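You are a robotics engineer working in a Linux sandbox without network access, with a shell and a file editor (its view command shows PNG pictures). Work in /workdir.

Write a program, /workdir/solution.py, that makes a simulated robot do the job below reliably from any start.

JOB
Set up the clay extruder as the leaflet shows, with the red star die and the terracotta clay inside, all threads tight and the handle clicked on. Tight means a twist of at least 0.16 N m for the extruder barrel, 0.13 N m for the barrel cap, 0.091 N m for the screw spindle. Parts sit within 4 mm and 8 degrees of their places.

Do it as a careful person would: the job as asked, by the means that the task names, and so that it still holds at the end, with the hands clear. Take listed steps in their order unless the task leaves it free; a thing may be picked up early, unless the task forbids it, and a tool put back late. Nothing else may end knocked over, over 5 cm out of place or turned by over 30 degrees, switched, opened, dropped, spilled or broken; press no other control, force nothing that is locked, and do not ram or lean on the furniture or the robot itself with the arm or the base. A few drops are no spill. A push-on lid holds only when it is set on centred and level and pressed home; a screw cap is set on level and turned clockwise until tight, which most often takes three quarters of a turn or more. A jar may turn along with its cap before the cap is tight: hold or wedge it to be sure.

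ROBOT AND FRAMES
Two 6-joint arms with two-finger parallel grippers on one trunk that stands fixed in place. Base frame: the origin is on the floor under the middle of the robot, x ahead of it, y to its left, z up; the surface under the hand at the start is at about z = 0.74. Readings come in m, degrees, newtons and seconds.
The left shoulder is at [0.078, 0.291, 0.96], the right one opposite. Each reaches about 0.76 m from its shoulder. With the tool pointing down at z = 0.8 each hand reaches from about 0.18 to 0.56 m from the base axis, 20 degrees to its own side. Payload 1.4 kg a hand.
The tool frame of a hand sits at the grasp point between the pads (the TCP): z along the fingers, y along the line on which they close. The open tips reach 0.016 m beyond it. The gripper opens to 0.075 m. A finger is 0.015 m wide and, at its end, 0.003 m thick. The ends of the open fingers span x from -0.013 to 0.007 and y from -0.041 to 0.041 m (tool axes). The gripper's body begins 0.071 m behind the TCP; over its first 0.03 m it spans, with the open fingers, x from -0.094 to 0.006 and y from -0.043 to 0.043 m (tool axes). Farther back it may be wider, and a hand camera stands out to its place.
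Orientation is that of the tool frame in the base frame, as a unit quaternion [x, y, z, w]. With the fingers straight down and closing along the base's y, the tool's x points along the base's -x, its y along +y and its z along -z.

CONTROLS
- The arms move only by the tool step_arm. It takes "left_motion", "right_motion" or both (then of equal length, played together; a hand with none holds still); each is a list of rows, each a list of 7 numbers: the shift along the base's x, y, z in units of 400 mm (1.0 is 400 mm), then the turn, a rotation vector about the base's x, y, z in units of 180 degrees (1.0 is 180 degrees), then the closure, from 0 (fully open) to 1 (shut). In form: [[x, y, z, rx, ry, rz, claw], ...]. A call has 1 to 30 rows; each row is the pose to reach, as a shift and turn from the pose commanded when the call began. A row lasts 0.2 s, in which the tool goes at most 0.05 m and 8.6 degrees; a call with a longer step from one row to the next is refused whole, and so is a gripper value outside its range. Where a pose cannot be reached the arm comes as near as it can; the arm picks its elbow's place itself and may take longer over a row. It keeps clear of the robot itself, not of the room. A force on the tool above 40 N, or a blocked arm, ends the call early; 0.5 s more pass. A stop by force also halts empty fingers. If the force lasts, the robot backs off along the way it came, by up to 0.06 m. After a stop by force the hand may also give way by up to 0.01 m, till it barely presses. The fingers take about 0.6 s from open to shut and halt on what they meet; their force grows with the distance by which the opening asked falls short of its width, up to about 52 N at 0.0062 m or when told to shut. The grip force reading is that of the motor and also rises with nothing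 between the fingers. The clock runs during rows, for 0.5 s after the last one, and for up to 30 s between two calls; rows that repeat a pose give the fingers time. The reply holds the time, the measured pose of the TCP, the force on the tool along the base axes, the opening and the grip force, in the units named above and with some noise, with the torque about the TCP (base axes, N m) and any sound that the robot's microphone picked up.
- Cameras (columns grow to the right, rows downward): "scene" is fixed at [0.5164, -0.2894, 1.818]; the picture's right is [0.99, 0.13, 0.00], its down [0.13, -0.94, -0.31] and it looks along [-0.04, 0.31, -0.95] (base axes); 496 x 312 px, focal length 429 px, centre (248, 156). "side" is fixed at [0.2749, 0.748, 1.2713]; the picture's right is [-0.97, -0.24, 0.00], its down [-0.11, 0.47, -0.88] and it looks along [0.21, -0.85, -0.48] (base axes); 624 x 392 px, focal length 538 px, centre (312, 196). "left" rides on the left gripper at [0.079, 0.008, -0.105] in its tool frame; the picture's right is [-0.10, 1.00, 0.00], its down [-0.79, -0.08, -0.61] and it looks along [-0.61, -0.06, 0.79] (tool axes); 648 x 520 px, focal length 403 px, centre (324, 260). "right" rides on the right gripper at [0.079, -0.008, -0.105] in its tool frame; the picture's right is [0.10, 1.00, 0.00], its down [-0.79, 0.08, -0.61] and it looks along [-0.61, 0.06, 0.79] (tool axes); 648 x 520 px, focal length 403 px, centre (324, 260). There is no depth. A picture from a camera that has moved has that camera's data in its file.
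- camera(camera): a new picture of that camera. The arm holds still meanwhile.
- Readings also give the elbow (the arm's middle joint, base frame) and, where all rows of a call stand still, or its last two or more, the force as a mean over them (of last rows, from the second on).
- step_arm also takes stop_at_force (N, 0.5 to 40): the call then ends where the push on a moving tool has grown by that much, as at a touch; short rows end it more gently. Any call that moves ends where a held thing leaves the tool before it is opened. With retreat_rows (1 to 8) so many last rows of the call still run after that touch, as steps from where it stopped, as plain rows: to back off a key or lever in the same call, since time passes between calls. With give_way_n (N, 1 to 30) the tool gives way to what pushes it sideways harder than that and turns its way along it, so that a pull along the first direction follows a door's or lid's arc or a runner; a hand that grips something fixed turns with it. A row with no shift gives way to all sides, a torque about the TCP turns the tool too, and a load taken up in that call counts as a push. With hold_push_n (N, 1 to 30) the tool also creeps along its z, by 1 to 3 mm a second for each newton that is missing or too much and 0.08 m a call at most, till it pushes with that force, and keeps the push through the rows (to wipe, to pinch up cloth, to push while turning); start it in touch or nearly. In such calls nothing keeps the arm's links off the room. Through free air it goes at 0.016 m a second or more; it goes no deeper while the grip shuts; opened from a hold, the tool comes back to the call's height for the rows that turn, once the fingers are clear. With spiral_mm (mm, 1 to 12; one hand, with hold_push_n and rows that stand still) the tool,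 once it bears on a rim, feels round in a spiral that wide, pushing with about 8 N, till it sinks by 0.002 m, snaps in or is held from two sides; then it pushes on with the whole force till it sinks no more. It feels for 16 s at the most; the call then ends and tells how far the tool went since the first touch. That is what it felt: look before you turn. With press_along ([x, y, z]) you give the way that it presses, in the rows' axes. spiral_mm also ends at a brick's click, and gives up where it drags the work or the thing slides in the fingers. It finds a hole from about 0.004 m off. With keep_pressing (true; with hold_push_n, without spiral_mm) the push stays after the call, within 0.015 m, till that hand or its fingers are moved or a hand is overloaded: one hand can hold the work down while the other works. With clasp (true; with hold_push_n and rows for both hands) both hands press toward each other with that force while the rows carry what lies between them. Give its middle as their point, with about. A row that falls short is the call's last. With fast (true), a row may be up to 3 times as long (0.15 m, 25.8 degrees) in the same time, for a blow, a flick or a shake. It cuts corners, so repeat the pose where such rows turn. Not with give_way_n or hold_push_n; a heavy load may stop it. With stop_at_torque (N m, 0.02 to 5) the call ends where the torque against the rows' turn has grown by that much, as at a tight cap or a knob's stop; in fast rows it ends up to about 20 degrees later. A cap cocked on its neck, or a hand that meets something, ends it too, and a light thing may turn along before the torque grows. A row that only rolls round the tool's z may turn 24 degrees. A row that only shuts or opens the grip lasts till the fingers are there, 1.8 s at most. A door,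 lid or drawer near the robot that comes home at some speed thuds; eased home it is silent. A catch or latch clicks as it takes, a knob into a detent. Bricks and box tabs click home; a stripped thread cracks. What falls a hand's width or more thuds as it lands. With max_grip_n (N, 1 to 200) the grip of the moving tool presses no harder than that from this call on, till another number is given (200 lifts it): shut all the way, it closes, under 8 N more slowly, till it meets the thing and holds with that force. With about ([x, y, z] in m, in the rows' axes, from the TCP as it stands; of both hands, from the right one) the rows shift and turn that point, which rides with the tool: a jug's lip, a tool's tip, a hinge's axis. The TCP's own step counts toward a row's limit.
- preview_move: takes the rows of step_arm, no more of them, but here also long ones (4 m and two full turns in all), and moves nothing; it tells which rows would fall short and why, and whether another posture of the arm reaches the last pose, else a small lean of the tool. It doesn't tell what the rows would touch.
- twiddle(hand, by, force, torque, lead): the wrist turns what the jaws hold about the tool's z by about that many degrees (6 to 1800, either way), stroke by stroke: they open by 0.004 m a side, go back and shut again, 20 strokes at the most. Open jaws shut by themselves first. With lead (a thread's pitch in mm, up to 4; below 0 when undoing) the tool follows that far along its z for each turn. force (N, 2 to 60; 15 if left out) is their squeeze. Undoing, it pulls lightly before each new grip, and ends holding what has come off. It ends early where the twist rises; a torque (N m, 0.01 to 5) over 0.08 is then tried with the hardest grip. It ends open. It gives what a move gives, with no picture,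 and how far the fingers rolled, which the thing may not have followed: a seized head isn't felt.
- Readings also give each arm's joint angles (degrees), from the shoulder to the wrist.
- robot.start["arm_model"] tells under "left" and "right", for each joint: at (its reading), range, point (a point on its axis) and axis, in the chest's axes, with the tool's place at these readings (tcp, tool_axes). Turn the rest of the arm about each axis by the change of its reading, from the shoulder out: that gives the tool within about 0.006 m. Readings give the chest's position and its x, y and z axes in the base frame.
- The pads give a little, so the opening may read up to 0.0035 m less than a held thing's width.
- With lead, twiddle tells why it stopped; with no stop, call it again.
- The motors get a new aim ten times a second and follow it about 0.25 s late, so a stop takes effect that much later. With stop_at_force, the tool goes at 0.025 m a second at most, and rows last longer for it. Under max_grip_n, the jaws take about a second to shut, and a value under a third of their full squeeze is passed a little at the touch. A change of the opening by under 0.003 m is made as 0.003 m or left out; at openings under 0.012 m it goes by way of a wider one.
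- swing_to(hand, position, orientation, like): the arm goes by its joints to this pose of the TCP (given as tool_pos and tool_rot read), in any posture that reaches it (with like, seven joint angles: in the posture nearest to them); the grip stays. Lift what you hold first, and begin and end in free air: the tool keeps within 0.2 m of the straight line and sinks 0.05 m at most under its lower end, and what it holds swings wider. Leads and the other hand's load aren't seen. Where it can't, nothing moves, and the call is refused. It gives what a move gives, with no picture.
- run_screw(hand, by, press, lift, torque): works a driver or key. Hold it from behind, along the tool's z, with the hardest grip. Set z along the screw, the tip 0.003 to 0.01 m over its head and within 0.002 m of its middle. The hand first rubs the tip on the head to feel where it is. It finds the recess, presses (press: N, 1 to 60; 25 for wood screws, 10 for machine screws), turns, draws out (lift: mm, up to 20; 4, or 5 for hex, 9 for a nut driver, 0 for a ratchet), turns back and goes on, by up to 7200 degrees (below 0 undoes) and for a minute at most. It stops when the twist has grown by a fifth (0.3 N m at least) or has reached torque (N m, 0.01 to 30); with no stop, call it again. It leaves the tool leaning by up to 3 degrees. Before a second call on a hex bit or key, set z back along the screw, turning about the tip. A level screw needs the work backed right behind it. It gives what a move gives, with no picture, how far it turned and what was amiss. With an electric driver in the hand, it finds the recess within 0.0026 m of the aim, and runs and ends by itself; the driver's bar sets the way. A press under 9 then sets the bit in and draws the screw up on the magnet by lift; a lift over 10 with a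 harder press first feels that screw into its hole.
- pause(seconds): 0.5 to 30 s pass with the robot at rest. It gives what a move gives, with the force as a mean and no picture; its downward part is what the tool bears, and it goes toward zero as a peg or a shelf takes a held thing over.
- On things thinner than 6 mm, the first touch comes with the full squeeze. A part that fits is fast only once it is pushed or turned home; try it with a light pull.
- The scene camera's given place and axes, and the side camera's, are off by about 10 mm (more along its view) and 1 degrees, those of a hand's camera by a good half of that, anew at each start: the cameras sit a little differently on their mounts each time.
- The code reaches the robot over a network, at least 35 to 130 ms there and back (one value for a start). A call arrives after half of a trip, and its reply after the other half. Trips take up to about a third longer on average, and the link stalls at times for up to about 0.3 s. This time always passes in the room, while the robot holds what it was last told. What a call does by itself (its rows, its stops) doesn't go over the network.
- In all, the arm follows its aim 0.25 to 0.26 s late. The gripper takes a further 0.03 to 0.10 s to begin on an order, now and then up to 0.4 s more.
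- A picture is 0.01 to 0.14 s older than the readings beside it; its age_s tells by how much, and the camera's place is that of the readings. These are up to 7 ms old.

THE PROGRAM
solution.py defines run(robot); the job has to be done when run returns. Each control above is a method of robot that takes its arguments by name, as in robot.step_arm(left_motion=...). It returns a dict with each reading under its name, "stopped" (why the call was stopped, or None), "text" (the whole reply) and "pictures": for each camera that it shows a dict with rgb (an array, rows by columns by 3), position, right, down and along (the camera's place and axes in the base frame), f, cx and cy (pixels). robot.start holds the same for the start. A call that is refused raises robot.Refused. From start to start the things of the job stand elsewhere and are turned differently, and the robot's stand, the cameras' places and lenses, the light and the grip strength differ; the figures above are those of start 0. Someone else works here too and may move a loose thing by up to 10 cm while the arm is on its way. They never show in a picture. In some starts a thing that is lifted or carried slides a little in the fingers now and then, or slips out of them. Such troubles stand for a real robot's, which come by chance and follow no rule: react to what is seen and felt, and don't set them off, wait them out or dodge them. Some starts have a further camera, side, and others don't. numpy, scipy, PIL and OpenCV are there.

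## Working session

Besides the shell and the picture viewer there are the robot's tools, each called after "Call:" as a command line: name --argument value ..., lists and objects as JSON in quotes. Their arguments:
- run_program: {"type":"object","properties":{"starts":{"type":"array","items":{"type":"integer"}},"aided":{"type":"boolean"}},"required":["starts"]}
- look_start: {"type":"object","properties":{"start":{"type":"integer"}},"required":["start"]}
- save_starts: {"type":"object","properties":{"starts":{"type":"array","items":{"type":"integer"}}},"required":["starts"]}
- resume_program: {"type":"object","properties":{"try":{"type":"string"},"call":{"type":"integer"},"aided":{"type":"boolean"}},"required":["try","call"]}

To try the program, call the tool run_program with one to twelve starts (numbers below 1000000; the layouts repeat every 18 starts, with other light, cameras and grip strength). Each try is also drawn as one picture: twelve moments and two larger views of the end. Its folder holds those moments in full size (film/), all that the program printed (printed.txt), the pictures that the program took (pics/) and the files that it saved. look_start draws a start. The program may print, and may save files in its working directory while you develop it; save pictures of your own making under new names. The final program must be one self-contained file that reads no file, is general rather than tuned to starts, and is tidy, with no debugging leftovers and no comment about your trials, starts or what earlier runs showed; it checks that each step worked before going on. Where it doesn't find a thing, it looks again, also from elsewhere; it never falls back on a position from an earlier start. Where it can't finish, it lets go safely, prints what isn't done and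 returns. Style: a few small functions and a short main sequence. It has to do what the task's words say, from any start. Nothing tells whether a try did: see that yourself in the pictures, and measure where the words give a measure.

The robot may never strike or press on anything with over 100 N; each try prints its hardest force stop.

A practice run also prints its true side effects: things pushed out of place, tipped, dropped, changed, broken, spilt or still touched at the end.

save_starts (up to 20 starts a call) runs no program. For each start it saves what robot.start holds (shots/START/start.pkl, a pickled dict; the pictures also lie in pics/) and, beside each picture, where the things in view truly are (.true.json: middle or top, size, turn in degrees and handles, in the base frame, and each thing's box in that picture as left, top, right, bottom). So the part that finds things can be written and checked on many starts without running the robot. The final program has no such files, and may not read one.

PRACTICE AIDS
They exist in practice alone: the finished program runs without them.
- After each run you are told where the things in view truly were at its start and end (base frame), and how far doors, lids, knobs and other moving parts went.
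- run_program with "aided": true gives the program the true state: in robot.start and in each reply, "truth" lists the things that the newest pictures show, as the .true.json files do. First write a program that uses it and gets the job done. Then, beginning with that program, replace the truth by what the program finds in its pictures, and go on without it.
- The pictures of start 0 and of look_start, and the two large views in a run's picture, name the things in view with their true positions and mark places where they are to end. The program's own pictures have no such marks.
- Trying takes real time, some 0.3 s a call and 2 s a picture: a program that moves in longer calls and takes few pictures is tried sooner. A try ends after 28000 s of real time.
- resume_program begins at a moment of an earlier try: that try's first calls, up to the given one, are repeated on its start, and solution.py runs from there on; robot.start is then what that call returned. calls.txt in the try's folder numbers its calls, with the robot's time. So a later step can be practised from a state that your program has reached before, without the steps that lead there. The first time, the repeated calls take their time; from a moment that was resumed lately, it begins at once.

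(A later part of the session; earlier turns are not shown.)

```bash
cd /workdir; cat src/a_geom.py src/b_arm.py
```

```text
"""Sets up the clay extruder: die, barrel, clay, piston, cap, spindle and handle.

Lengths are in mm and angles in degrees; a pose is a 4 x 4 matrix in the base frame.
The left arm assembles. The right arm fetches far parts and watches from the side.
"""
import collections
import contextlib
import functools
import itertools
import math

import cv2
import numpy as np
from numpy.linalg import inv, norm
from scipy.spatial import ConvexHull, cKDTree
from scipy.spatial.transform import Rotation

TABLE = 740.0


class Setback(Exception):
    """A step did not work."""


# ---------------------------------------------------------------- poses and shapes

def frame(x=0.0, y=0.0, z=0.0, rx=0.0, ry=0.0, rz=0.0):
    """The pose with this shift and this rotation vector."""
    pose = np.eye(4)
    pose[:3, :3] = cv2.Rodrigues(np.radians([rx, ry, rz]))[0]
    pose[:3, 3] = x, y, z
    return pose


def apply(pose, points):
    return np.asarray(points) @ pose[:3, :3].T + pose[:3, 3]


def change(start, end):
    """The shift and the rotation vector, in base axes, from one pose to another."""
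    turn = Rotation.from_matrix(end[:3, :3] @ start[:3, :3].T).as_rotvec(degrees=True)
    return np.r_[end[:3, 3] - start[:3, 3], turn]


def changed(pose, step):
    moved = frame(0, 0, 0, *step[3:]) @ pose
    moved[:3, 3] = pose[:3, 3] + step[:3]
    return moved


def raised(pose, height):
    return frame(z=height) @ pose


def line(start, end, pace=30.0):
    """Poses along the straight way to end, at most pace mm or pace / 5 degrees apart."""
    step = change(start, end)
    count = math.ceil(max(norm(step[:3]), 5 * norm(step[3:]), 1e-6) / pace)
    return [changed(start, step * (i + 1) / count) for i in range(count)]


def pointing(yaw, pitch):
    """A tool that points down, pitched forward and then turned about the vertical."""
    return frame(rz=yaw) @ frame(ry=180 - pitch)


def heading(pose):
    """The yaw of a tool pose."""
    return math.degrees(math.atan2(-pose[0, 1], pose[1, 1]))


class Solid:
    """A convex body."""

    def __init__(self, points):
        hull = ConvexHull(np.array(points, float))
        self.corners = hull.points[hull.vertices]
        self.planes = np.unique(hull.equations.round(4), axis=0)

    def hides(self, eye, points, grow):
        """Whether the solid, grown a little, stands between the eye and each point."""
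        along = (points - eye) @ self.planes[:, :3].T
        reach = grow - self.planes[:, :3] @ eye - self.planes[:, 3]
        cuts = reach / np.where(abs(along) < 1e-9, 1e-9, along)
        enter = np.where(along < 0, cuts, 0).max(1)
        leave = np.where(along >= 0, cuts, 9).min(1)
        return (enter < leave) & (enter < 1 - 2 / norm(points - eye, axis=1))


def disc(radius, low, high, bevel=0.5, sides=48):
    rings = [(radius - bevel, low), (radius, low + bevel), (radius, high - bevel), (radius - bevel, high)]
    angles = np.arange(sides) * 2 * np.pi / sides
    return Solid([(r * math.cos(a), r * math.sin(a), z) for r, z in rings for a in angles])


def box(low, high, bevel=0.5):
    middle, half = np.add(high, low) / 2, np.subtract(high, low) / 2
    return Solid([middle + (half - bevel * (1 - axis)) * side
                  for side in itertools.product((-1, 1), repeat=3) for axis in np.eye(3)])


class Body:
    """Solids at a pose; tint is the range of their colour, if they have but one."""

    def __init__(self, solids, pose=None, tint=None):
        self.solids, self.pose, self.tint = list(solids), pose, tint

    @property
    def middle(self):
        corners = np.vstack([solid.corners for solid in self.solids])
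        return apply(self.pose, (corners.min(0) + corners.max(0)) / 2)

    def contour(self, view, spacing):
        """Points that the view sees on the solids' borders, each with the border's direction."""
        eye, found = apply(inv(self.pose), view.pose[:3, 3]), []
        for solid in self.solids:
            pixels = view.pixels(solid.corners, self.pose)
            ring = cv2.convexHull(pixels.astype(np.float32), returnPoints=False)[:, 0]
            marks = along_line(solid.corners[[*ring, ring[0]]], view, self.pose, spacing)
            for other in self.solids:
                if other is not solid:
                    marks = marks[~other.hides(eye, marks[:, :3], 0.4)]
            found.append(marks)
        return np.vstack(found)


class Fingers(Body):
    """The two fingers of a gripper, with the border that its own camera sees."""

    BORDER = [(-36.2, 1.25, -20), (-5.8, 0, 14.8), (6.8, 0, 14.8), (6.8, 2.8, 14.8), (6.8, 5.1, 2), (6.8, 6.1, -4),
              (6.8, 7.6, -12), (6.8, 13, -25)]

    def __init__(self, pose, gap):
        tip = [(x, y, z) for z, back, thick in ((15, -6, 3), (-4, -24, 7)) for x in (6, back) for y in (0, thick)]
        shank = tip[4:] + [(x, y, z) for z in (-55, -75) for x in (6, -75) for y in (0, 32)]
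        self.sides = [np.array([1, side, 1]) for side in (1, -1)]
        self.aside = np.array([0, gap / 2, 0])
        super().__init__([Solid((piece + self.aside) * side) for piece in (tip, shank) for side in self.sides], pose)

    def contour(self, view, spacing):
        return np.vstack([along_line(((self.BORDER + self.aside) * side)[::side[1]], view, self.pose, spacing)
                          for side in self.sides])


def along_line(corners, view, pose, spacing):
    """Rows of (point, normal in the picture), spacing pixels apart along a polyline."""
    sides = np.diff(view.pixels(corners, pose), axis=0)
    lengths = norm(sides, axis=1)
    marks = np.arange(spacing / 2, min(lengths.sum(), 4000), spacing)
    k = np.searchsorted(lengths.cumsum(), marks)
    left = ((lengths.cumsum()[k] - marks) / lengths[k])[:, None]
    return np.c_[corners[k] * left + corners[k + 1] * (1 - left), sides[k, ::-1] * [1, -1] / lengths[k, None]]


# ---------------------------------------------------------------- arms

JOINT_LOW = np.array([-148, -88, 2, -88, 2, -118.0])
JOINT_HIGH = np.array([173, 118, 175, 88, 178, 118.0])
FRICTION = np.array([0.45, 1.2, 1.0, 1.05, 0.9, 0.9])     # by which a moving link trails its aim
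SAG = np.array([0, -0.1, -0.25, 0, 0, 0])
STIFFNESS = np.array([1.4, 1.4, 1.4, 0.7, 0.175, 0.175])    # N m for each degree
UPPER_ARM, FOREARM, WRIST, HAND = 264.0, (245.0, 60.0), 74.0, (44.0, 0.0, 166.3)
OPEN = 75.0


def links(sign, q, errors=np.zeros((6, 3))):
    """The poses of an arm's six links and of its tool; sign is 1 for the left arm, -1 for the right."""
    places = errors + [(60, 300 * sign, 960), (20, 0, 0), (0, 0, UPPER_ARM), (FOREARM[0], 0, FOREARM[1]),
                       (WRIST, 0, 0), (0, 0, 0)]
    turns = [(0, 0, -sign * q[0]), (0, q[1], 0), (0, q[2] - 90, 0), (0, q[3], 0),
             (0, 0, sign * (q[4] - 90)), (-sign * q[5], 0, 0)]
    steps = [frame(*place, *turn) for place, turn in zip(places, turns)] + [frame(HAND[2], 0, -HAND[0], ry=90)]
    return list(itertools.accumulate(steps, np.matmul))


def angles(sign, pose):
    """The joint angles for a tool pose. Out of reach, the elbow comes out stretched."""
    x, y, z = apply(pose, np.negative(HAND)) - (60, 300 * sign, 960)
    azimuth = math.degrees(math.atan2(y, x))
    tool = frame(rz=-azimuth)[:3, :3] @ pose[:3, :3]
    pitch = (math.degrees(math.atan2(-tool[2, 2], tool[0, 2])) + 90) % 360 - 90
    side = math.degrees(math.asin(max(-1, min(1, tool[1, 2]))))
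    out = math.hypot(x, y) - 20 - WRIST * math.cos(math.radians(pitch))
    up = z + WRIST * math.sin(math.radians(pitch))
    lower = math.hypot(*FOREARM)
    span = min(max(math.hypot(out, up), 50), UPPER_ARM + lower - 0.01)
    lean = math.acos((UPPER_ARM**2 + span**2 - lower**2) / (2 * UPPER_ARM * span))
    bend = math.acos((UPPER_ARM**2 + lower**2 - span**2) / (2 * UPPER_ARM * lower))
    shoulder = math.degrees(math.atan2(out, up) - lean)
    elbow = 180 - math.degrees(bend - math.atan2(FOREARM[1], FOREARM[0]))
    rest = (frame(ry=pitch) @ frame(rz=side) @ frame(ry=90))[:3, :3].T @ tool
    roll = math.degrees(math.atan2(rest[1, 0], rest[0, 0]))
    return np.array([-sign * azimuth, shoulder, elbow, pitch + 90 - shoulder - elbow, 90 + sign * side, -sign * roll])


def camera_pose(picture):
    u, _, vt = np.linalg.svd(np.transpose([picture["right"], picture["down"], picture["along"]]))
    pose = frame(*np.multiply(picture["position"], 1000))
    pose[:3, :3] = u @ vt
    return pose


class Arm:
    """An arm that moves in true coordinates: its calibration and its friction are allowed for."""

    def __init__(self, robot, side):
        self.robot, self.side, self.sign = robot, side, 1 if side == "left" else -1
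        self.zero, self.errors, self.calibrated, self.stopped = np.zeros(6), np.zeros((6, 3)), False, False
        self.snaps, self.green = 0, np.float32([0.3, 0.2, 4.4])
        self.take(robot.start)
        self.aim, self.load, self.claw = self.joints.copy(), np.zeros(6), 0.0
        self.leads = np.array([SAG + FRICTION, SAG - FRICTION])
        self.drawn_mount = inv(links(self.sign, self.joints)[-1]) @ camera_pose(robot.start["pictures"][side])
        self.mount = self.drawn_mount
        self.home = self.joints_for(frame(270, 400 * self.sign, 980) @ pointing(10 * self.sign, 0))

    def take(self, reply):
        read = frame(*np.multiply(reply[self.side + "_tool_pos"], 1000))
        read[:3, :3] = Rotation.from_quat(reply[self.side + "_tool_rot"]).as_matrix()
        self.joints, self.gap, self.reply = angles(self.sign, read), 1000 * reply[self.side + "_finger_gap"], reply
        self.snaps += "snap" in reply["text"]

    def tool_at(self, joints):
        return links(self.sign, joints + self.zero, self.errors)[-1]

    @property
    def pose(self):
        return self.tool_at(self.joints)

    def joints_for(self, pose):
        q = angles(self.sign, pose)
        for _ in range(2):
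            q = angles(self.sign, pose @ inv(links(self.sign, q, self.errors)[-1]) @ links(self.sign, q)[-1])
        return q - self.zero

    def off_trunk(self, pose):
        """How far the hand's camera and its back stay from the robot's own shoulders and plinth."""
        camera, back = apply(pose, [self.mount[:3, 3], (-80, 0, -84)])
        plinth = [math.hypot(max(x - 187, 0), max(z - 865, 0)) - radius for (x, _, z), radius in ((camera, 12), (back, 47))]
        return min(*plinth, math.hypot(camera[0] - 60, max(abs(camera[1]) - 300, 0)) - 105)

    def slack(self, pose):
        """By about how many degrees a tool pose stays off the joints' ends, a stretched elbow and the trunk."""
        q = angles(self.sign, pose) - self.zero
        q = self.joints_for(pose) if 15 < q[2] + self.zero[2] < 60 else q
        return min(*q - JOINT_LOW, *JOINT_HIGH - q, 0.3 * (q[2] + min(self.zero[2], 0) - 19), self.off_trunk(pose) / 3)

    def send(self, aims, claws, **options):
        """Plays one row for each set of aimed joint angles."""
        start = links(self.sign, self.aim)[-1]
        rows = [[*(change(start, links(self.sign, q)[-1]) / [400, 400, 400, 180, 180, 180]).tolist(), claw]
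                for q, claw in zip(aims, claws)]
        reply = self.robot.step_arm(**{self.side + "_motion": rows}, **options)
        self.aim = np.array(aims[-1])
        return reply

    def spaced(self, aims):
        """The aims, with as many between them as the longest step of a row calls for."""
        rows = []
        for a, b in zip([self.aim, *aims], aims):
            count, excess = 1, 2
            while excess > 1:
                poses = [links(self.sign, q)[-1] for q in np.linspace(a, b, count + 1)]
                excess = max(max(norm(step[:3]) / 48, norm(step[3:]) / 8.4) for step in map(change, poses, poses[1:]))
                count = math.ceil(count * max(excess, 1))
            rows += list(np.linspace(a, b, count + 1)[1:])
        return rows

    def leads_at(self, q):
        """By how far the joints must be aimed ahead either way; the shoulder's friction grows with the reach."""
        reach = norm(apply(links(self.sign, q)[5], (60, 0, 0))[:2] - (60, 300 * self.sign))
        return self.leads * [1, (reach + 30) / 430, 1, 1, 1, 1]

    def follow(self, way, rest=1, free=True, gap=None, push=0.0, **options):
        """Takes the links through these joint angles, aiming ahead by friction; False if stopped.

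        With gap the fingers go there first. With push the tool bears straight down with that force.
        After a move in free air the aim is eased, and the friction is learned from what was missed.
        """
        if way and self.stopped:
            self.rest_here()
        aims, last, run, claw = [], self.joints, np.zeros(6), self.claw
        lead = self.aim - self.load - last
        if gap is not None:
            aims = [last + self.leads.mean(0)] * 2 if self.load.any() else []
            self.claw, self.load = float(1 - gap / OPEN), np.zeros(6)
        waiting = len(self.spaced(aims))
        aims += [aims[-1] if aims else self.aim] * (gap is not None)
        if push and not self.load.any():
            aims += [last + lead + share * push * self.give(last) for share in (0.5, 1)]
        for q in way:
            step = q - last
            run = np.where((step * run >= 0) | (abs(step) < 0.1), run + step, step)
            wanted = np.select([run > 0.05, run < -0.05], self.leads_at(q), lead)
            self.load = push * self.give(q) if push else np.zeros(6)
            if abs(wanted - lead).max() > 0.5:
                aims.append(last + wanted + self.load)
            aims.append(q + wanted + self.load)
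            last, lead = q, wanted
        aims += aims[-1:] * (rest + free) + [last + self.leads.mean(0)] * free
        aims = self.spaced(list(np.clip(aims, JOINT_LOW + 0.3, JOINT_HIGH - 0.3)))
        claws, short = [claw] * waiting + [self.claw] * (len(aims) - waiting), False
        for i in range(0, len(aims), 30):
            self.take(self.send(aims[i:i + 30], claws[i:i + 30], **options))
            short |= "out of reach" in self.reply["text"]
            if self.hindrance():
                break
        missed = last - self.joints
        LOG(self.side, 'missed', missed, 'run', np.clip(run, -9, 9).round(1))
        if short or self.hindrance():
            LOG(self.side, 'STOPPED', self.hindrance(), [l for l in self.reply['text'].split('\n') if 'out of reach' in l])
            self.aim, self.load, self.stopped = self.joints, np.zeros(6), True
            return not self.hindrance() and abs(missed).max() < 4
        if free and abs(missed).max() < 2.5:
            self.leads += np.clip(0.5 * missed, -0.4, 0.4) * [run > 0.05, run < -0.05]
        return True

    def hindrance(self):
        """What the last reply tells of a stop or of an arm that touched something."""
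        return self.reply["stopped"] or "; ".join(note for note in self.reply["text"].split("\n") if "leant on" in note)

    def rest_here(self):
        """Makes the present pose the commanded one; after a stop the command is not known."""
        self.aim, self.stopped = self.joints, False
        with contextlib.suppress(self.robot.Refused):
            self.take(self.robot.swing_to(hand=self.side, position=self.reply[self.side + "_tool_pos"],
                                          orientation=self.reply[self.side + "_tool_rot"],
                                          like=self.reply[self.side + "_joint angles"]))

    def straight(self, *poses, pace=30.0):
        return [self.joints_for(pose) for a, b in zip((self.pose,) + poses, poses) for pose in line(a, b, pace)]

    def play(self, way, **options):
        if not self.follow(way, **options):
            raise Setback(self.hindrance() or f"the {self.side} arm fell short")

    def move(self, *poses, pace=30.0, **options):
        self.play(self.straight(*poses, pace=pace), **options)

    def slopes(self, point, q=None):
        """How a degree at each joint shifts and turns the tool's point; one column for each joint."""
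        q = self.joints if q is None else q
        here = self.tool_at(q) @ frame(*point)
        return np.transpose([change(here, self.tool_at(q + step) @ frame(*point)) for step in np.eye(6)])

    def give(self, q):
        """By how far each joint is aimed past its place for each newton of downward push."""
        return -self.slopes((0, 0, 8), q)[2] * np.degrees(0.001) / STIFFNESS

    def settle(self, pose, point=(0, 0, 0), within=1.0, hover=0.0, tries=5):
        """Brings the tool's point to where the pose puts it, moving only joints that are worth their scatter.

        With hover it stays that much higher, where the shoulder alone can lower it to the place.
        """
        for _ in range(tries):
            slopes, weights = self.slopes(point), np.diag([1, 1, 0.3 if hover else 0.6, 0.5, 0.5, 0.3])
            sink = slopes[:, 1] / slopes[2, 1]
            weights[:2, 2] = -sink[:2] * bool(hover)
            miss = weights @ (change(self.pose @ frame(*point), pose @ frame(*point)) + hover * sink)
            LOG('settle', miss, round(norm(miss), 2))
            if norm(miss[:3]) < within and norm(miss[3:]) < 1:
                break
            options = []
            for used in list(itertools.product((0, 1), repeat=6))[1:]:
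                moving = weights @ slopes * used
                step = np.linalg.solve(moving.T @ moving + 0.01 * np.eye(6), moving.T @ miss)
                step /= max(1, abs(step).max() / 4)
                options.append((norm(miss - moving @ step) ** 2 + norm(0.2 * moving) ** 2, step))
            self.play([self.joints + min(options, key=lambda option: option[0])[1]])

    def sink(self, depth, point=(0, 0, 0), **options):
        """Lowers the tool's point by the shoulder alone, which keeps it from swaying."""
        step = np.eye(6)[1] * -depth / self.slopes(point)[2, 1]
        return self.follow(list(np.linspace(self.joints, self.joints + step, 2 + int(abs(depth) / 3))[1:]), **options)

    def back_off(self, distance, lift):
        """Draws the hand back along its fingers and lifts it, as far as the arm reaches."""
        poses = [self.pose @ frame(z=-0.6 * distance), raised(self.pose @ frame(z=-distance), lift)]
        self.follow(self.straight(*[pose for pose in poses if self.slack(pose) > -1]))

    def grip(self, gap, force=200):
        """Opens to gap; 0 shuts the fingers with that force."""
        self.follow([], free=False, gap=gap, max_grip_n=force)

    def look(self):
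        return View(self.robot.camera(camera=self.side)["pictures"][self.side], self)

    def eye_on(self, target, yaw, pitch, distance, aside=14.0):
        """The tool pose from which the camera sees target at that distance, clear of the fingertips."""
        pose = pointing(yaw, pitch)
        seen = apply(self.mount @ frame(rx=aside), (0, 0, distance))
        return frame(*(np.array(target) - apply(pose, seen))) @ pose

    def bearing(self, point):
        return math.degrees(math.atan2(point[1] - 300 * self.sign, point[0] - 60))
```

```bash
cd /workdir; cat src/c_view.py src/d_cal.py src/e_parts.py
```

```text
# ---------------------------------------------------------------- pictures and outline fitting

class View:
    """A picture, its camera's pose, and its colours as measured against the table's green."""

    def __init__(self, picture, arm):
        self.focus, self.centre = picture["f"], np.array([picture["cx"], picture["cy"]]) - 0.5
        self.arm, self.joints = arm, angles(arm.sign, camera_pose(picture) @ inv(arm.drawn_mount))
        self.own_fingers = Fingers(None, arm.gap)
        self.screens = [self.own_fingers]
        self.locate()
        rgb = cv2.GaussianBlur(picture["rgb"].astype(np.float32), (0, 0), 0.7)
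        self.rgb = picture["rgb"]
        self.size = np.array(rgb.shape[1::-1])
        red, green, blue = np.log(rgb + 12).transpose(2, 0, 1)
        cool, warm, light = green - red, green - blue, (red + green + blue) / 3
        table = (cool > 0.12) & (cool < 0.45) & (warm > 0.05) & (warm < 0.45)
        if table.mean() > 0.15:
            arm.green = np.float32([np.median(c[table]) for c in (cool, warm, light)])
        self.colours = [c - green for c, green in zip((cool, warm, light), arm.green)]
        self.off_green = np.clip(np.hypot(*self.colours[:2]) / 0.2, 0, 1)
        self.shades = rgb @ np.float32([[1 / 3, -2, 0], [1 / 3, 2, 2], [1 / 3, 0, -2]])

    def locate(self):
        """Places a hand camera by its arm's present calibration."""
        self.own_fingers.pose = self.arm.tool_at(self.joints)
        self.pose = self.own_fingers.pose @ self.arm.mount

    def pixels(self, points, pose=np.eye(4)):
        seen = apply(inv(self.pose) @ pose, points)
        return seen[..., :2] / np.maximum(seen[..., 2:], 1) * self.focus + self.centre

    def shows(self, pixels, border=4):
        return ((pixels > border) & (pixels < self.size - 1 - border)).all(-1)

    def likeness(self, tint):
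        """How well each pixel suits a tint: the ranges of coolness, warmth and lightness."""
        if tint is None:
            return self.off_green
        beyond = sum(np.maximum(np.maximum(low - c, c - high), 0) for c, (low, high) in zip(self.colours, tint))
        return self.off_green * np.clip(1 - beyond / 0.15, 0, 1)

    def clear_of(self, bodies, margin):
        """1 at the pixels that lie that many pixels or more from these bodies and from the gripper, else 0."""
        mask = np.ones(self.size[::-1], np.float32)
        mask[int(0.85 * self.size[1]):] = 0
        for body in [self.own_fingers, *bodies]:
            for solid in body.solids:
                hull = cv2.convexHull(self.pixels(solid.corners, body.pose).clip(-5000, 5000).astype(np.int32))
                cv2.polylines(cv2.fillConvexPoly(mask, hull, 0), [hull], True, 0, 2 * margin)
        return mask

    def outline(self, body, spacing=3.0):
        """The points of the body that lie on its visible outline, and their normals in the picture."""
        marks = body.contour(self, spacing)
        marks = marks[self.shows(self.pixels(marks[:, :3], body.pose))]
        for screen in self.screens:
            if screen is not body:
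                eye = apply(inv(screen.pose), self.pose[:3, 3])
                for solid in screen.solids:
                    marks = marks[~solid.hides(eye, apply(inv(screen.pose) @ body.pose, marks[:, :3]), 1.2)]
        return marks[:, :3], marks[:, 3:]

    def thinned_outline(self, body, spacing=3.0):
        """The outline with its long straight stretches thinned out, lest they outweigh the ends."""
        points, normals = self.outline(body, spacing)
        alike = (normals @ normals.T > 0.99).sum(1)
        kept = np.diff(np.floor(np.cumsum(np.minimum(8 / alike, 1))), prepend=0) > 0
        return points[kept], normals[kept]

    def edges(self, body, reach):
        """For points of the outline the nearest edge across it: (points, normals, pixels, weights)."""
        points, normals = self.thinned_outline(body)
        pixels = self.pixels(points, body.pose)
        if not len(points):
            return points, normals, pixels, np.zeros(0)
        steps = np.arange(-2 * reach - 1, 2 * reach + 1.01, 0.5)
        across = pixels[:, None] + steps[:, None] * normals[:, None]
        along = (normals[:, ::-1] * [1, -1])[:, None]
        profile = sum(sample(self.shades, across + k * along) for k in (-1, 0, 1)) / 3
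        slope = norm(profile[:, 2:] - profile[:, :-2], axis=2) / (profile[..., 0].mean(1, keepdims=True) + 50)
        peaks = (slope[:, 1:-1] >= slope[:, :-2]) & (slope[:, 1:-1] > slope[:, 2:])
        inside, outside = (sample(self.off_green, across[:, 2:-2] + k * normals[:, None]) for k in (-2, 3))
        merit = np.minimum(slope[:, 1:-1], 0.08) * peaks * np.exp(-0.5 * (steps[2:-2] / reach) ** 2)
        merit *= 0.15 + np.maximum(inside - outside, 0)
        best = merit.argmax(1)
        before, top, after = (slope[np.arange(len(best)), best + k] for k in range(3))
        offsets = steps[best + 2] + 0.25 * (before - after) / np.minimum(before - 2 * top + after, -1e-6) * merit.any(1)
        return points, normals, pixels + offsets[:, None] * normals, np.clip((top - 0.015) / 0.05, 0, 1) * merit.any(1)

    def misses(self, body, edges):
        points, normals, pixels, _ = edges
        return ((self.pixels(points, body.pose) - pixels) * normals).sum(1)

    def slide(self, body, poses, reach):
        """Of these poses and the picture shifts, takes what lays the body best on its colour: (merit, shift)."""
        band = max(3, 5 * self.focus / norm(poses[0][:3, 3] - self.pose[:3, 3])) if body.tint else 3
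        inner = cv2.GaussianBlur(self.likeness(body.tint), (0, 0), band / 2.2)
        outer = (inner + cv2.GaussianBlur(self.off_green, (0, 0), band / 2.2)) / 2
        shifts = np.mgrid[-reach:reach:band / 1.5, -reach:reach:band / 1.5].reshape(2, -1).T
        best = (0.0, np.zeros(2), poses[0])
        for body.pose in poses:
            points, normals = self.outline(body, 1.6 * band)
            eye = apply(inv(body.pose), self.pose[:3, 3])
            rim = ~np.any([solid.hides(eye, 2 * points - eye, -0.5) for solid in body.solids], 0) | (not body.tint)
            if rim.sum() > 5:
                pixels, normals = self.pixels(points[rim], body.pose) + shifts[:, None], normals[rim]
                merit = (sample(inner, pixels - band * normals) - sample(outer, pixels + band * normals)).mean(1)
                if merit.max() > best[0]:
                    best = (merit.max(), shifts[merit.argmax()], body.pose)
        body.pose = best[2]
        return best[:2]

    def turn_onto(self, body, reach):
        """Turns the camera so that the body's outline lies on the border of the green; gives the merit."""
        merit, shift = self.slide(body, [body.pose], reach)
        self.pose = self.pose @ frame(0, 0, 0, *np.degrees([shift[1], -shift[0], 0]) / self.focus)
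        return merit

    def shift_onto(self, body, poses, reach):
        """Puts the body at the best of these poses, shifted by up to reach mm to where it shows; gives the merit."""
        merit, shift = self.slide(body, poses, reach * self.focus / norm(poses[0][:3, 3] - self.pose[:3, 3]))
        ray = self.pose[:3, :3] @ np.r_[(self.pixels(body.middle) + shift - self.centre) / self.focus, 1]
        way = body.middle - self.pose[:3, 3]
        body.pose = frame(*ray * way[2] / ray[2] - way) @ body.pose
        return merit

    def grain(self, blur):
        """The direction of the edges round each pixel, as a vector of twice their angle."""
        dx, dy = (cv2.Sobel(self.shades, -1, *order) / (self.shades[..., :1] + 50) for order in ((1, 0), (0, 1)))
        doubled = np.dstack([(dx * dx - dy * dy).sum(2), (2 * dx * dy).sum(2)])
        return cv2.GaussianBlur(doubled / ((dx * dx + dy * dy).sum(2, keepdims=True) + 0.1), (0, 0), blur)

    def with_grain(self, grain, body, shifts):
        """How well the body's outline runs along the grain after each of these shifts."""
        points, normals = self.thinned_outline(body, 6)
        if not len(points):
            return np.zeros(len(shifts))
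        pixels = self.pixels(apply(body.pose, points) + shifts[:, None])
        doubled = np.c_[normals[:, 0] ** 2 - normals[:, 1] ** 2, 2 * normals.prod(1)]
        return ((sample(grain, pixels) * doubled).sum(2) * self.shows(pixels)).sum(1) / max(len(points), 15)

    def lay_onto(self, body, poses, reach):
        """Puts the body at the pose, shifted along the table by up to reach mm, whose outline runs best along edges."""
        grain, step = self.grain(4), 4.8 * norm(poses[0][:3, 3] - self.pose[:3, 3]) / self.focus
        shifts = np.mgrid[-reach:reach:step, -reach:reach:step, :1].reshape(3, -1).T
        fits = []
        for body.pose in poses:
            merit = self.with_grain(grain, body, shifts)
            fits.append((merit.max(), frame(*shifts[merit.argmax()]) @ body.pose))
        body.pose = max(fits, key=lambda fit: fit[0])[1]


def best_views(views, body, count):
    """The nearest and steepest of the views in which nothing hides the body."""
    def worth(view):
        way = body.middle - view.pose[:3, 3]
        return (len(view.outline(body)[0]) / max(len(body.contour(view, 3)), 1)) ** 4 * -way[2] / norm(way) ** 2
    return [view for view in sorted(views, key=worth, reverse=True)[:count] if worth(view) > 3e-4]


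def sample(image, pixels):
    return cv2.remap(image, pixels.astype(np.float32), None, cv2.INTER_LINEAR, borderMode=cv2.BORDER_REPLICATE)


def solve(misses, x, spread, scale, rounds=2):
    """Robust least squares for x, which is expected to be 0 give or take spread."""
    for _ in range(rounds):
        now = misses(x)
        slopes = np.array([(misses(x + step * 1e-3) - now) * 1e3 for step in np.diag(spread)])
        weighted = slopes / (1 + (now / scale) ** 2)
        x = x - spread * np.linalg.solve(weighted @ slopes.T + np.eye(len(x)), weighted @ now + x / spread)
    return x


def track(pairs, arrange, spread, start=None, reaches=(5, 3, 2, 1.5, 1)):
    """Finds the x for which arrange(x) lays each (view, body) on its edges; gives the shares that fit."""
    spread = np.maximum(spread, 1e-4)
    x = np.zeros(len(spread)) if start is None else np.array(start, float)
    for reach in reaches:
        arrange(x)
        edges = [view.edges(body, reach) for view, body in pairs]

        def misses(x):
            arrange(x)
            return np.concatenate([view.misses(body, e) * e[3] for (view, body), e in zip(pairs, edges)])
        x = solve(misses, x, spread, reach / 2)
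    arrange(x)
    return [((abs(view.misses(body, e)) < 1) & (e[3] > 0.2)).sum() / max(len(e[3]), 15)
            for (view, body), e in zip(pairs, edges)]


def share_on_edges(view, body):
    """The share of the body's outline that lies on edges as it stands."""
    return track([(view, body)], lambda x: None, [1], reaches=(1.5,))[0]


def nudging(*groups):
    """An arrange function that shifts and turns the things of each (pivot pose, things...) by six numbers of x."""
    before = {thing: thing.pose for _, *things in groups for thing in things}

    def arrange(x):
        for thing, thing.pose in before.items():
            for (pivot, *things), step in zip(groups, np.reshape(x, (-1, 6))):
                if thing in things:
                    thing.pose = pivot @ frame(*step) @ inv(pivot) @ thing.pose
    return arrange


def best_fit(view, body, guesses, pivot, spread):
    """Tracks the body from the first pose and, unless that fits well, from the others; gives the share that fits."""
    fits = []
    for body.pose in guesses:
        share = track([(view, body)], nudging((pivot, body)), spread, reaches=(8, 5, 3, 2, 1.5, 1))[0]
        fits.append((share - 0.1 * bool(fits) - norm(change(guesses[0], body.pose)) / 150, share, body.pose))
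        if share > 0.8:
            break
    _, share, body.pose = max(fits, key=lambda fit: fit[0])
    LOG('  fit', getattr(body, 'name', 'tower'), [round(float(fit[1]), 2) for fit in fits], change(guesses[0], body.pose).round(1))
    return share


# ---------------------------------------------------------------- calibration

STAND = [box((-50, -65, 1.6), (55, 65, 15.7), 0.7), box((-28.1, -32.1, 45.6), (30, 32.1, 51.9)),
         disc(16.75, 51.9, 65.9, 0.7), box((-18, 26, 15.7), (27, 32, 45.6)), box((-18, -32, 15.7), (27, -26, 45.6))]


def fit_mount(view):
    """Finds how the hand camera sits on its gripper from the outline of the open fingers."""
    arm = view.arm

    def arrange(x):
        arm.mount = arm.drawn_mount @ frame(*x)
        view.locate()
    guesses = []
    for depth in range(-21, 22, 3):
        arrange([0, 0, depth])
        merit, shift = view.slide(view.own_fingers, [view.own_fingers.pose], 54)
        guesses.append((merit, [*(-shift / view.focus * (135 - depth)), depth, 0, 0, 0]))
    return track([(view, view.own_fingers)], arrange, [5, 5, 6, 0.3, 0.3, 0.4], max(guesses)[1])[0] > 0.75


def fit_camera(view, stand, reach):
    """Corrects the view's pose by the outline of the stand; gives the share of the outline that fits."""
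    start, results = view.pose, []
    for depth, turn in itertools.product((0, -12, 12), (0, -4, 4)):
        view.pose = stand.pose @ frame(rz=turn) @ inv(stand.pose) @ start @ frame(z=depth)
        results.append((view.turn_onto(stand, reach), view.pose))
    view.pose = max(results, key=lambda result: result[0])[1]
    return track([(view, stand)], nudging((stand.pose, view)), [8, 8, 8, 2, 2, 2], reaches=(6, 4, 3, 2, 1.5, 1, 1))[0]


def spread_out(candidates, count):
    """That many of the joint postures, as unlike each other as can be, in an order with short ways."""
    chosen = candidates[:1]
    while len(chosen) < min(count, len(candidates)):
        chosen.append(max(candidates, key=lambda q: min(norm(q - other) for other in chosen)))
    order = [chosen.pop(0)]
    while chosen:
        order.append(chosen.pop(int(np.argmin([norm(q - order[-1]) for q in chosen]))))
    return order


def views_round(arm, target):
    """Pictures of the target from several sides."""
    postures = []
    for distance in (300, 240, 380, 450, 520):
        poses = [arm.eye_on(target, arm.bearing(target) + yaw, pitch, distance)
                 for yaw in (0, -25, 25, -50, 50) for pitch in (10, -8, 25, 38)]
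        if distance < 400 or len(postures) < 10:
            postures += [arm.joints_for(pose) for pose in poses if pose[2, 3] > TABLE + 135 and arm.slack(pose) > 8]
    for q in spread_out(postures, 9):
        arm.play([q])
        yield arm.look()


def calibrate(arm, stand, views, stand_spread):
    """Fits the arm's zeros, link errors and camera mount, and the stand's place, to pictures of the stand."""
    mount, place, sights = arm.mount, stand.pose, []
    spread = np.r_[[0.6] * 3, [2.5] * 3, 12, 8, 4, [2] * 15, [0.7] * 3, [0.3] * 3, stand_spread]

    def misses(x):
        arm.zero, arm.errors, arm.mount = x[:6], x[6:24].reshape(6, 3), frame(*x[24:30]) @ mount
        stand.pose = place @ frame(x[30], x[31], rz=x[32])
        return np.ravel([change(stand.pose, arm.tool_at(q) @ arm.mount @ sight) / np.repeat([0.6, 0.14], 3)
                         for q, sight in sights])
    x, error = np.zeros(len(spread)), 0
    for view in itertools.chain(best_views(views, stand, 2), views_round(arm, stand.middle)):
        view.locate()
        share = fit_camera(view, stand, 30 if sights else 80)
        LOG(arm.side, 'stand view', round(share, 2))
        if share > 0.66:
            sights.append((view.joints, inv(view.pose) @ stand.pose))
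            x = solve(misses, solve(misses, x, spread, 100, 1), spread, 3, 1)
            error = np.median(abs(misses(x)))
    LOG(arm.side, 'calibrated', len(sights), round(error, 2), arm.zero, stand.pose[:3, 3], round(heading(stand.pose), 1))
    arm.calibrated = len(sights) > 3 and error < 3
    if not arm.calibrated:
        arm.zero, arm.errors = np.zeros(6), np.zeros((6, 3))
        raise Setback(f"the {arm.side} arm could not be calibrated")


# ---------------------------------------------------------------- parts

# Tints: the ranges of coolness, warmth and lightness, as measured against the table.
RED, TERRACOTTA = ((-3, -0.6), (-0.3, 0.12), (-3, 3)), ((-1.15, -0.65), (0.25, 0.8), (-3, 3))
YELLOW, BLACK = ((-0.7, -0.2), (0.45, 3), (-3, 3)), ((-0.45, -0.1), (-0.35, 0.05), (-3, -0.3))
STEEL, CREAM = ((-0.4, 0), (-0.3, 0.05), (-3, 3)), ((-0.4, -0.15), (-0.2, 0.05), (-0.2, 3))

# twist: by how much a squeeze there can turn the part; roll: 90 if the fingers close along the part's z
Hold = collections.namedtuple("Hold", "x z width twist roll", defaults=[0])
Thread = collections.namedtuple("Thread", "lead pitch hold twist")   # pitch, hold: of the grasp; twist: tight, in N m


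class Part(Body):
    """A part. Its frame has the origin in the middle of its lower end, and z upward as it is built in.

    tilts: the ways it can lie on the table, the first as it comes and the others after a fall.
    holds: where it can be gripped, the first for building.
    pinch: the point of the tool that goes there. force: of the grip. entry, landing, seat: how high over
    the table its lower end is when it meets the rim, when it has gone in, and when it is home.
    """

    def __init__(self, name, solids, tint, tilts, holds, pinch, force, heights, thread=None):
        super().__init__(solids, tint=tint)
        self.name, self.holds, self.pinch, self.force, self.thread = name, holds, np.array(pinch, float), force, thread
        self.entry, self.landing, self.seat = heights
        self.travel, self.opening = (self.landing - 5, self.entry + 25), holds[0].width + 22
        corners = np.vstack([solid.corners for solid in solids])
        self.height, self.radius = corners[:, 2].max(), norm(corners[:, :2], axis=1).max()
        self.round = np.ptp(corners[:, 0]) < 1.2 * np.ptp(corners[:, 1])
        self.even, self.fallen = len(solids) == 1, False   # even: the outline is the same at both ends
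        if self.height < 50:
            twist = 20 * (self.radius > 0.8 * self.height)
            self.holds += [Hold(x, self.height / 2, self.height, twist, 90) for x in (0, 7)]
        self.rests = [self.grounded(frame(0, 0, 0, *tilt, 0) @ frame(z=-self.height / 2)) for tilt in tilts]
        self.points = filling(solids)
        self.state, self.holder, self.held, self.width, self.origin = "loose", None, None, holds[0].width, None
        self.pitch, self.yaw, self.level = 0.0, 0.0, self.landing

    def grounded(self, pose):
        """The pose, raised or lowered so that the part touches the table."""
        return raised(pose, TABLE - min(apply(pose, solid.corners)[:, 2].min() for solid in self.solids))

    def turned(self, pose, yaw):
        """The pose, turned about the vertical through the part's middle."""
        middle = apply(pose, (0, 0, self.height / 2))
        return frame(*middle, rz=yaw) @ frame(*-middle) @ pose

    def flipped(self, pose):
        return pose @ frame(z=self.height, ry=180)

    def turnings(self, pose, step):
        """The pose turned in all the ways whose outlines differ, step degrees apart."""
        stands = abs(pose[2, 2]) > 0.7
        half = 90 if stands or self.even else 180
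        return [pose] if stands and self.round else [self.turned(pose, yaw) for yaw in range(-half, half, step)]

    def lyings(self, spot, step):
        """The poses in which it can lie at that spot of the table."""
        rests = self.rests if self.fallen else self.rests[:1]
        return [pose for rest in rests for pose in self.turnings(frame(*spot) @ rest, step)]

    def grasp(self, pitch, hold=None):
        """The tool's pose in the part's frame when it grips there."""
        hold = hold or self.holds[0]
        return frame(hold.x, 0, hold.z, rx=hold.roll) @ pointing(0, pitch) @ frame(*-self.pinch)


def filling(solids, step=4.0):
    """Points that fill the solids."""
    found = []
    for solid in solids:
        low, high = solid.corners.min(0), solid.corners.max(0)
        axes = [np.linspace(a + 0.5, b - 0.5, math.ceil((b - a) / step) + 1) for a, b in zip(low, high)]
        grid = np.stack(np.meshgrid(*axes), -1).reshape(-1, 3)
        found.append(grid[(grid @ solid.planes[:, :3].T + solid.planes[:, 3]).max(1) < 1])
    return np.vstack(found)


def kit():
    """The parts in the leaflet's order. The handle's last tilt is one from which it topples onto its hub."""
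    ends = [(0, 0), (0, 90)]
    return [
        Part("die", [disc(12.8, 0, 13, 0.6)], RED, ends, [Hold(0, 9.5, 25.6, 0)], (2, 0, 12), 20, (66, 61.7, 61.7)),
        Part("barrel", [disc(21.3, 0, 22.3), disc(15, 22.3, 95, 1.4)], STEEL, [(0, 95), (0, 0)],
             [Hold(0, z, 30, 35) for z in (56, 78)], (0, 0, 6), 45, (66, 62.5, 56.7), Thread(2, 45, Hold(0, 70, 30, 0), 0.16)),
        Part("clay", [disc(10, 0, 49.5, 1.5)], TERRACOTTA, ends, [Hold(0, 39, 20, 20)], (1, 0, 10), 5, (152, 130, 75)),
        Part("piston", [disc(10.7, 0, 22, 1.2)], YELLOW, ends, [Hold(0, 17.5, 21.4, 0)], (2, 0, 12), 20, (152, 143, 125)),
        Part("cap", [disc(19.4, 0, 22)], BLACK, ends + [(0, -90)], [Hold(0, z, 38.8, 0) for z in (12, 7)], (1, 0, 9), 45,
             (152, 148, 142), Thread(2, 45, None, 0.13)),
        Part("spindle", [disc(3.8, 0, 51.5, 1.8), disc(13.2, 51.5, 67, 1), disc(4, 67, 79, 1.8)], STEEL, [(0, 90), (0, 80)],
             [Hold(0, 59, 26, 0), Hold(0, 33, 7.6, 50), Hold(0, 15, 7.6, 50)], (0, 0, 9), 45, (164, 160.3, 148.4),
             Thread(3, 55, None, 0.091)),
        Part("handle", [disc(11.5, 0, 12), box((-42, -11, 12), (42, 11, 24), 2.3)], YELLOW, [(0, 0), (0, 180), (90, 0), (0, 80)],
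             [Hold(0, 17, 22, 50), Hold(-22, 17, 22, 50), Hold(0, 11, 23, 50)], (1, 0, 10), 45, (227.4, 218, 216)),
    ]
```

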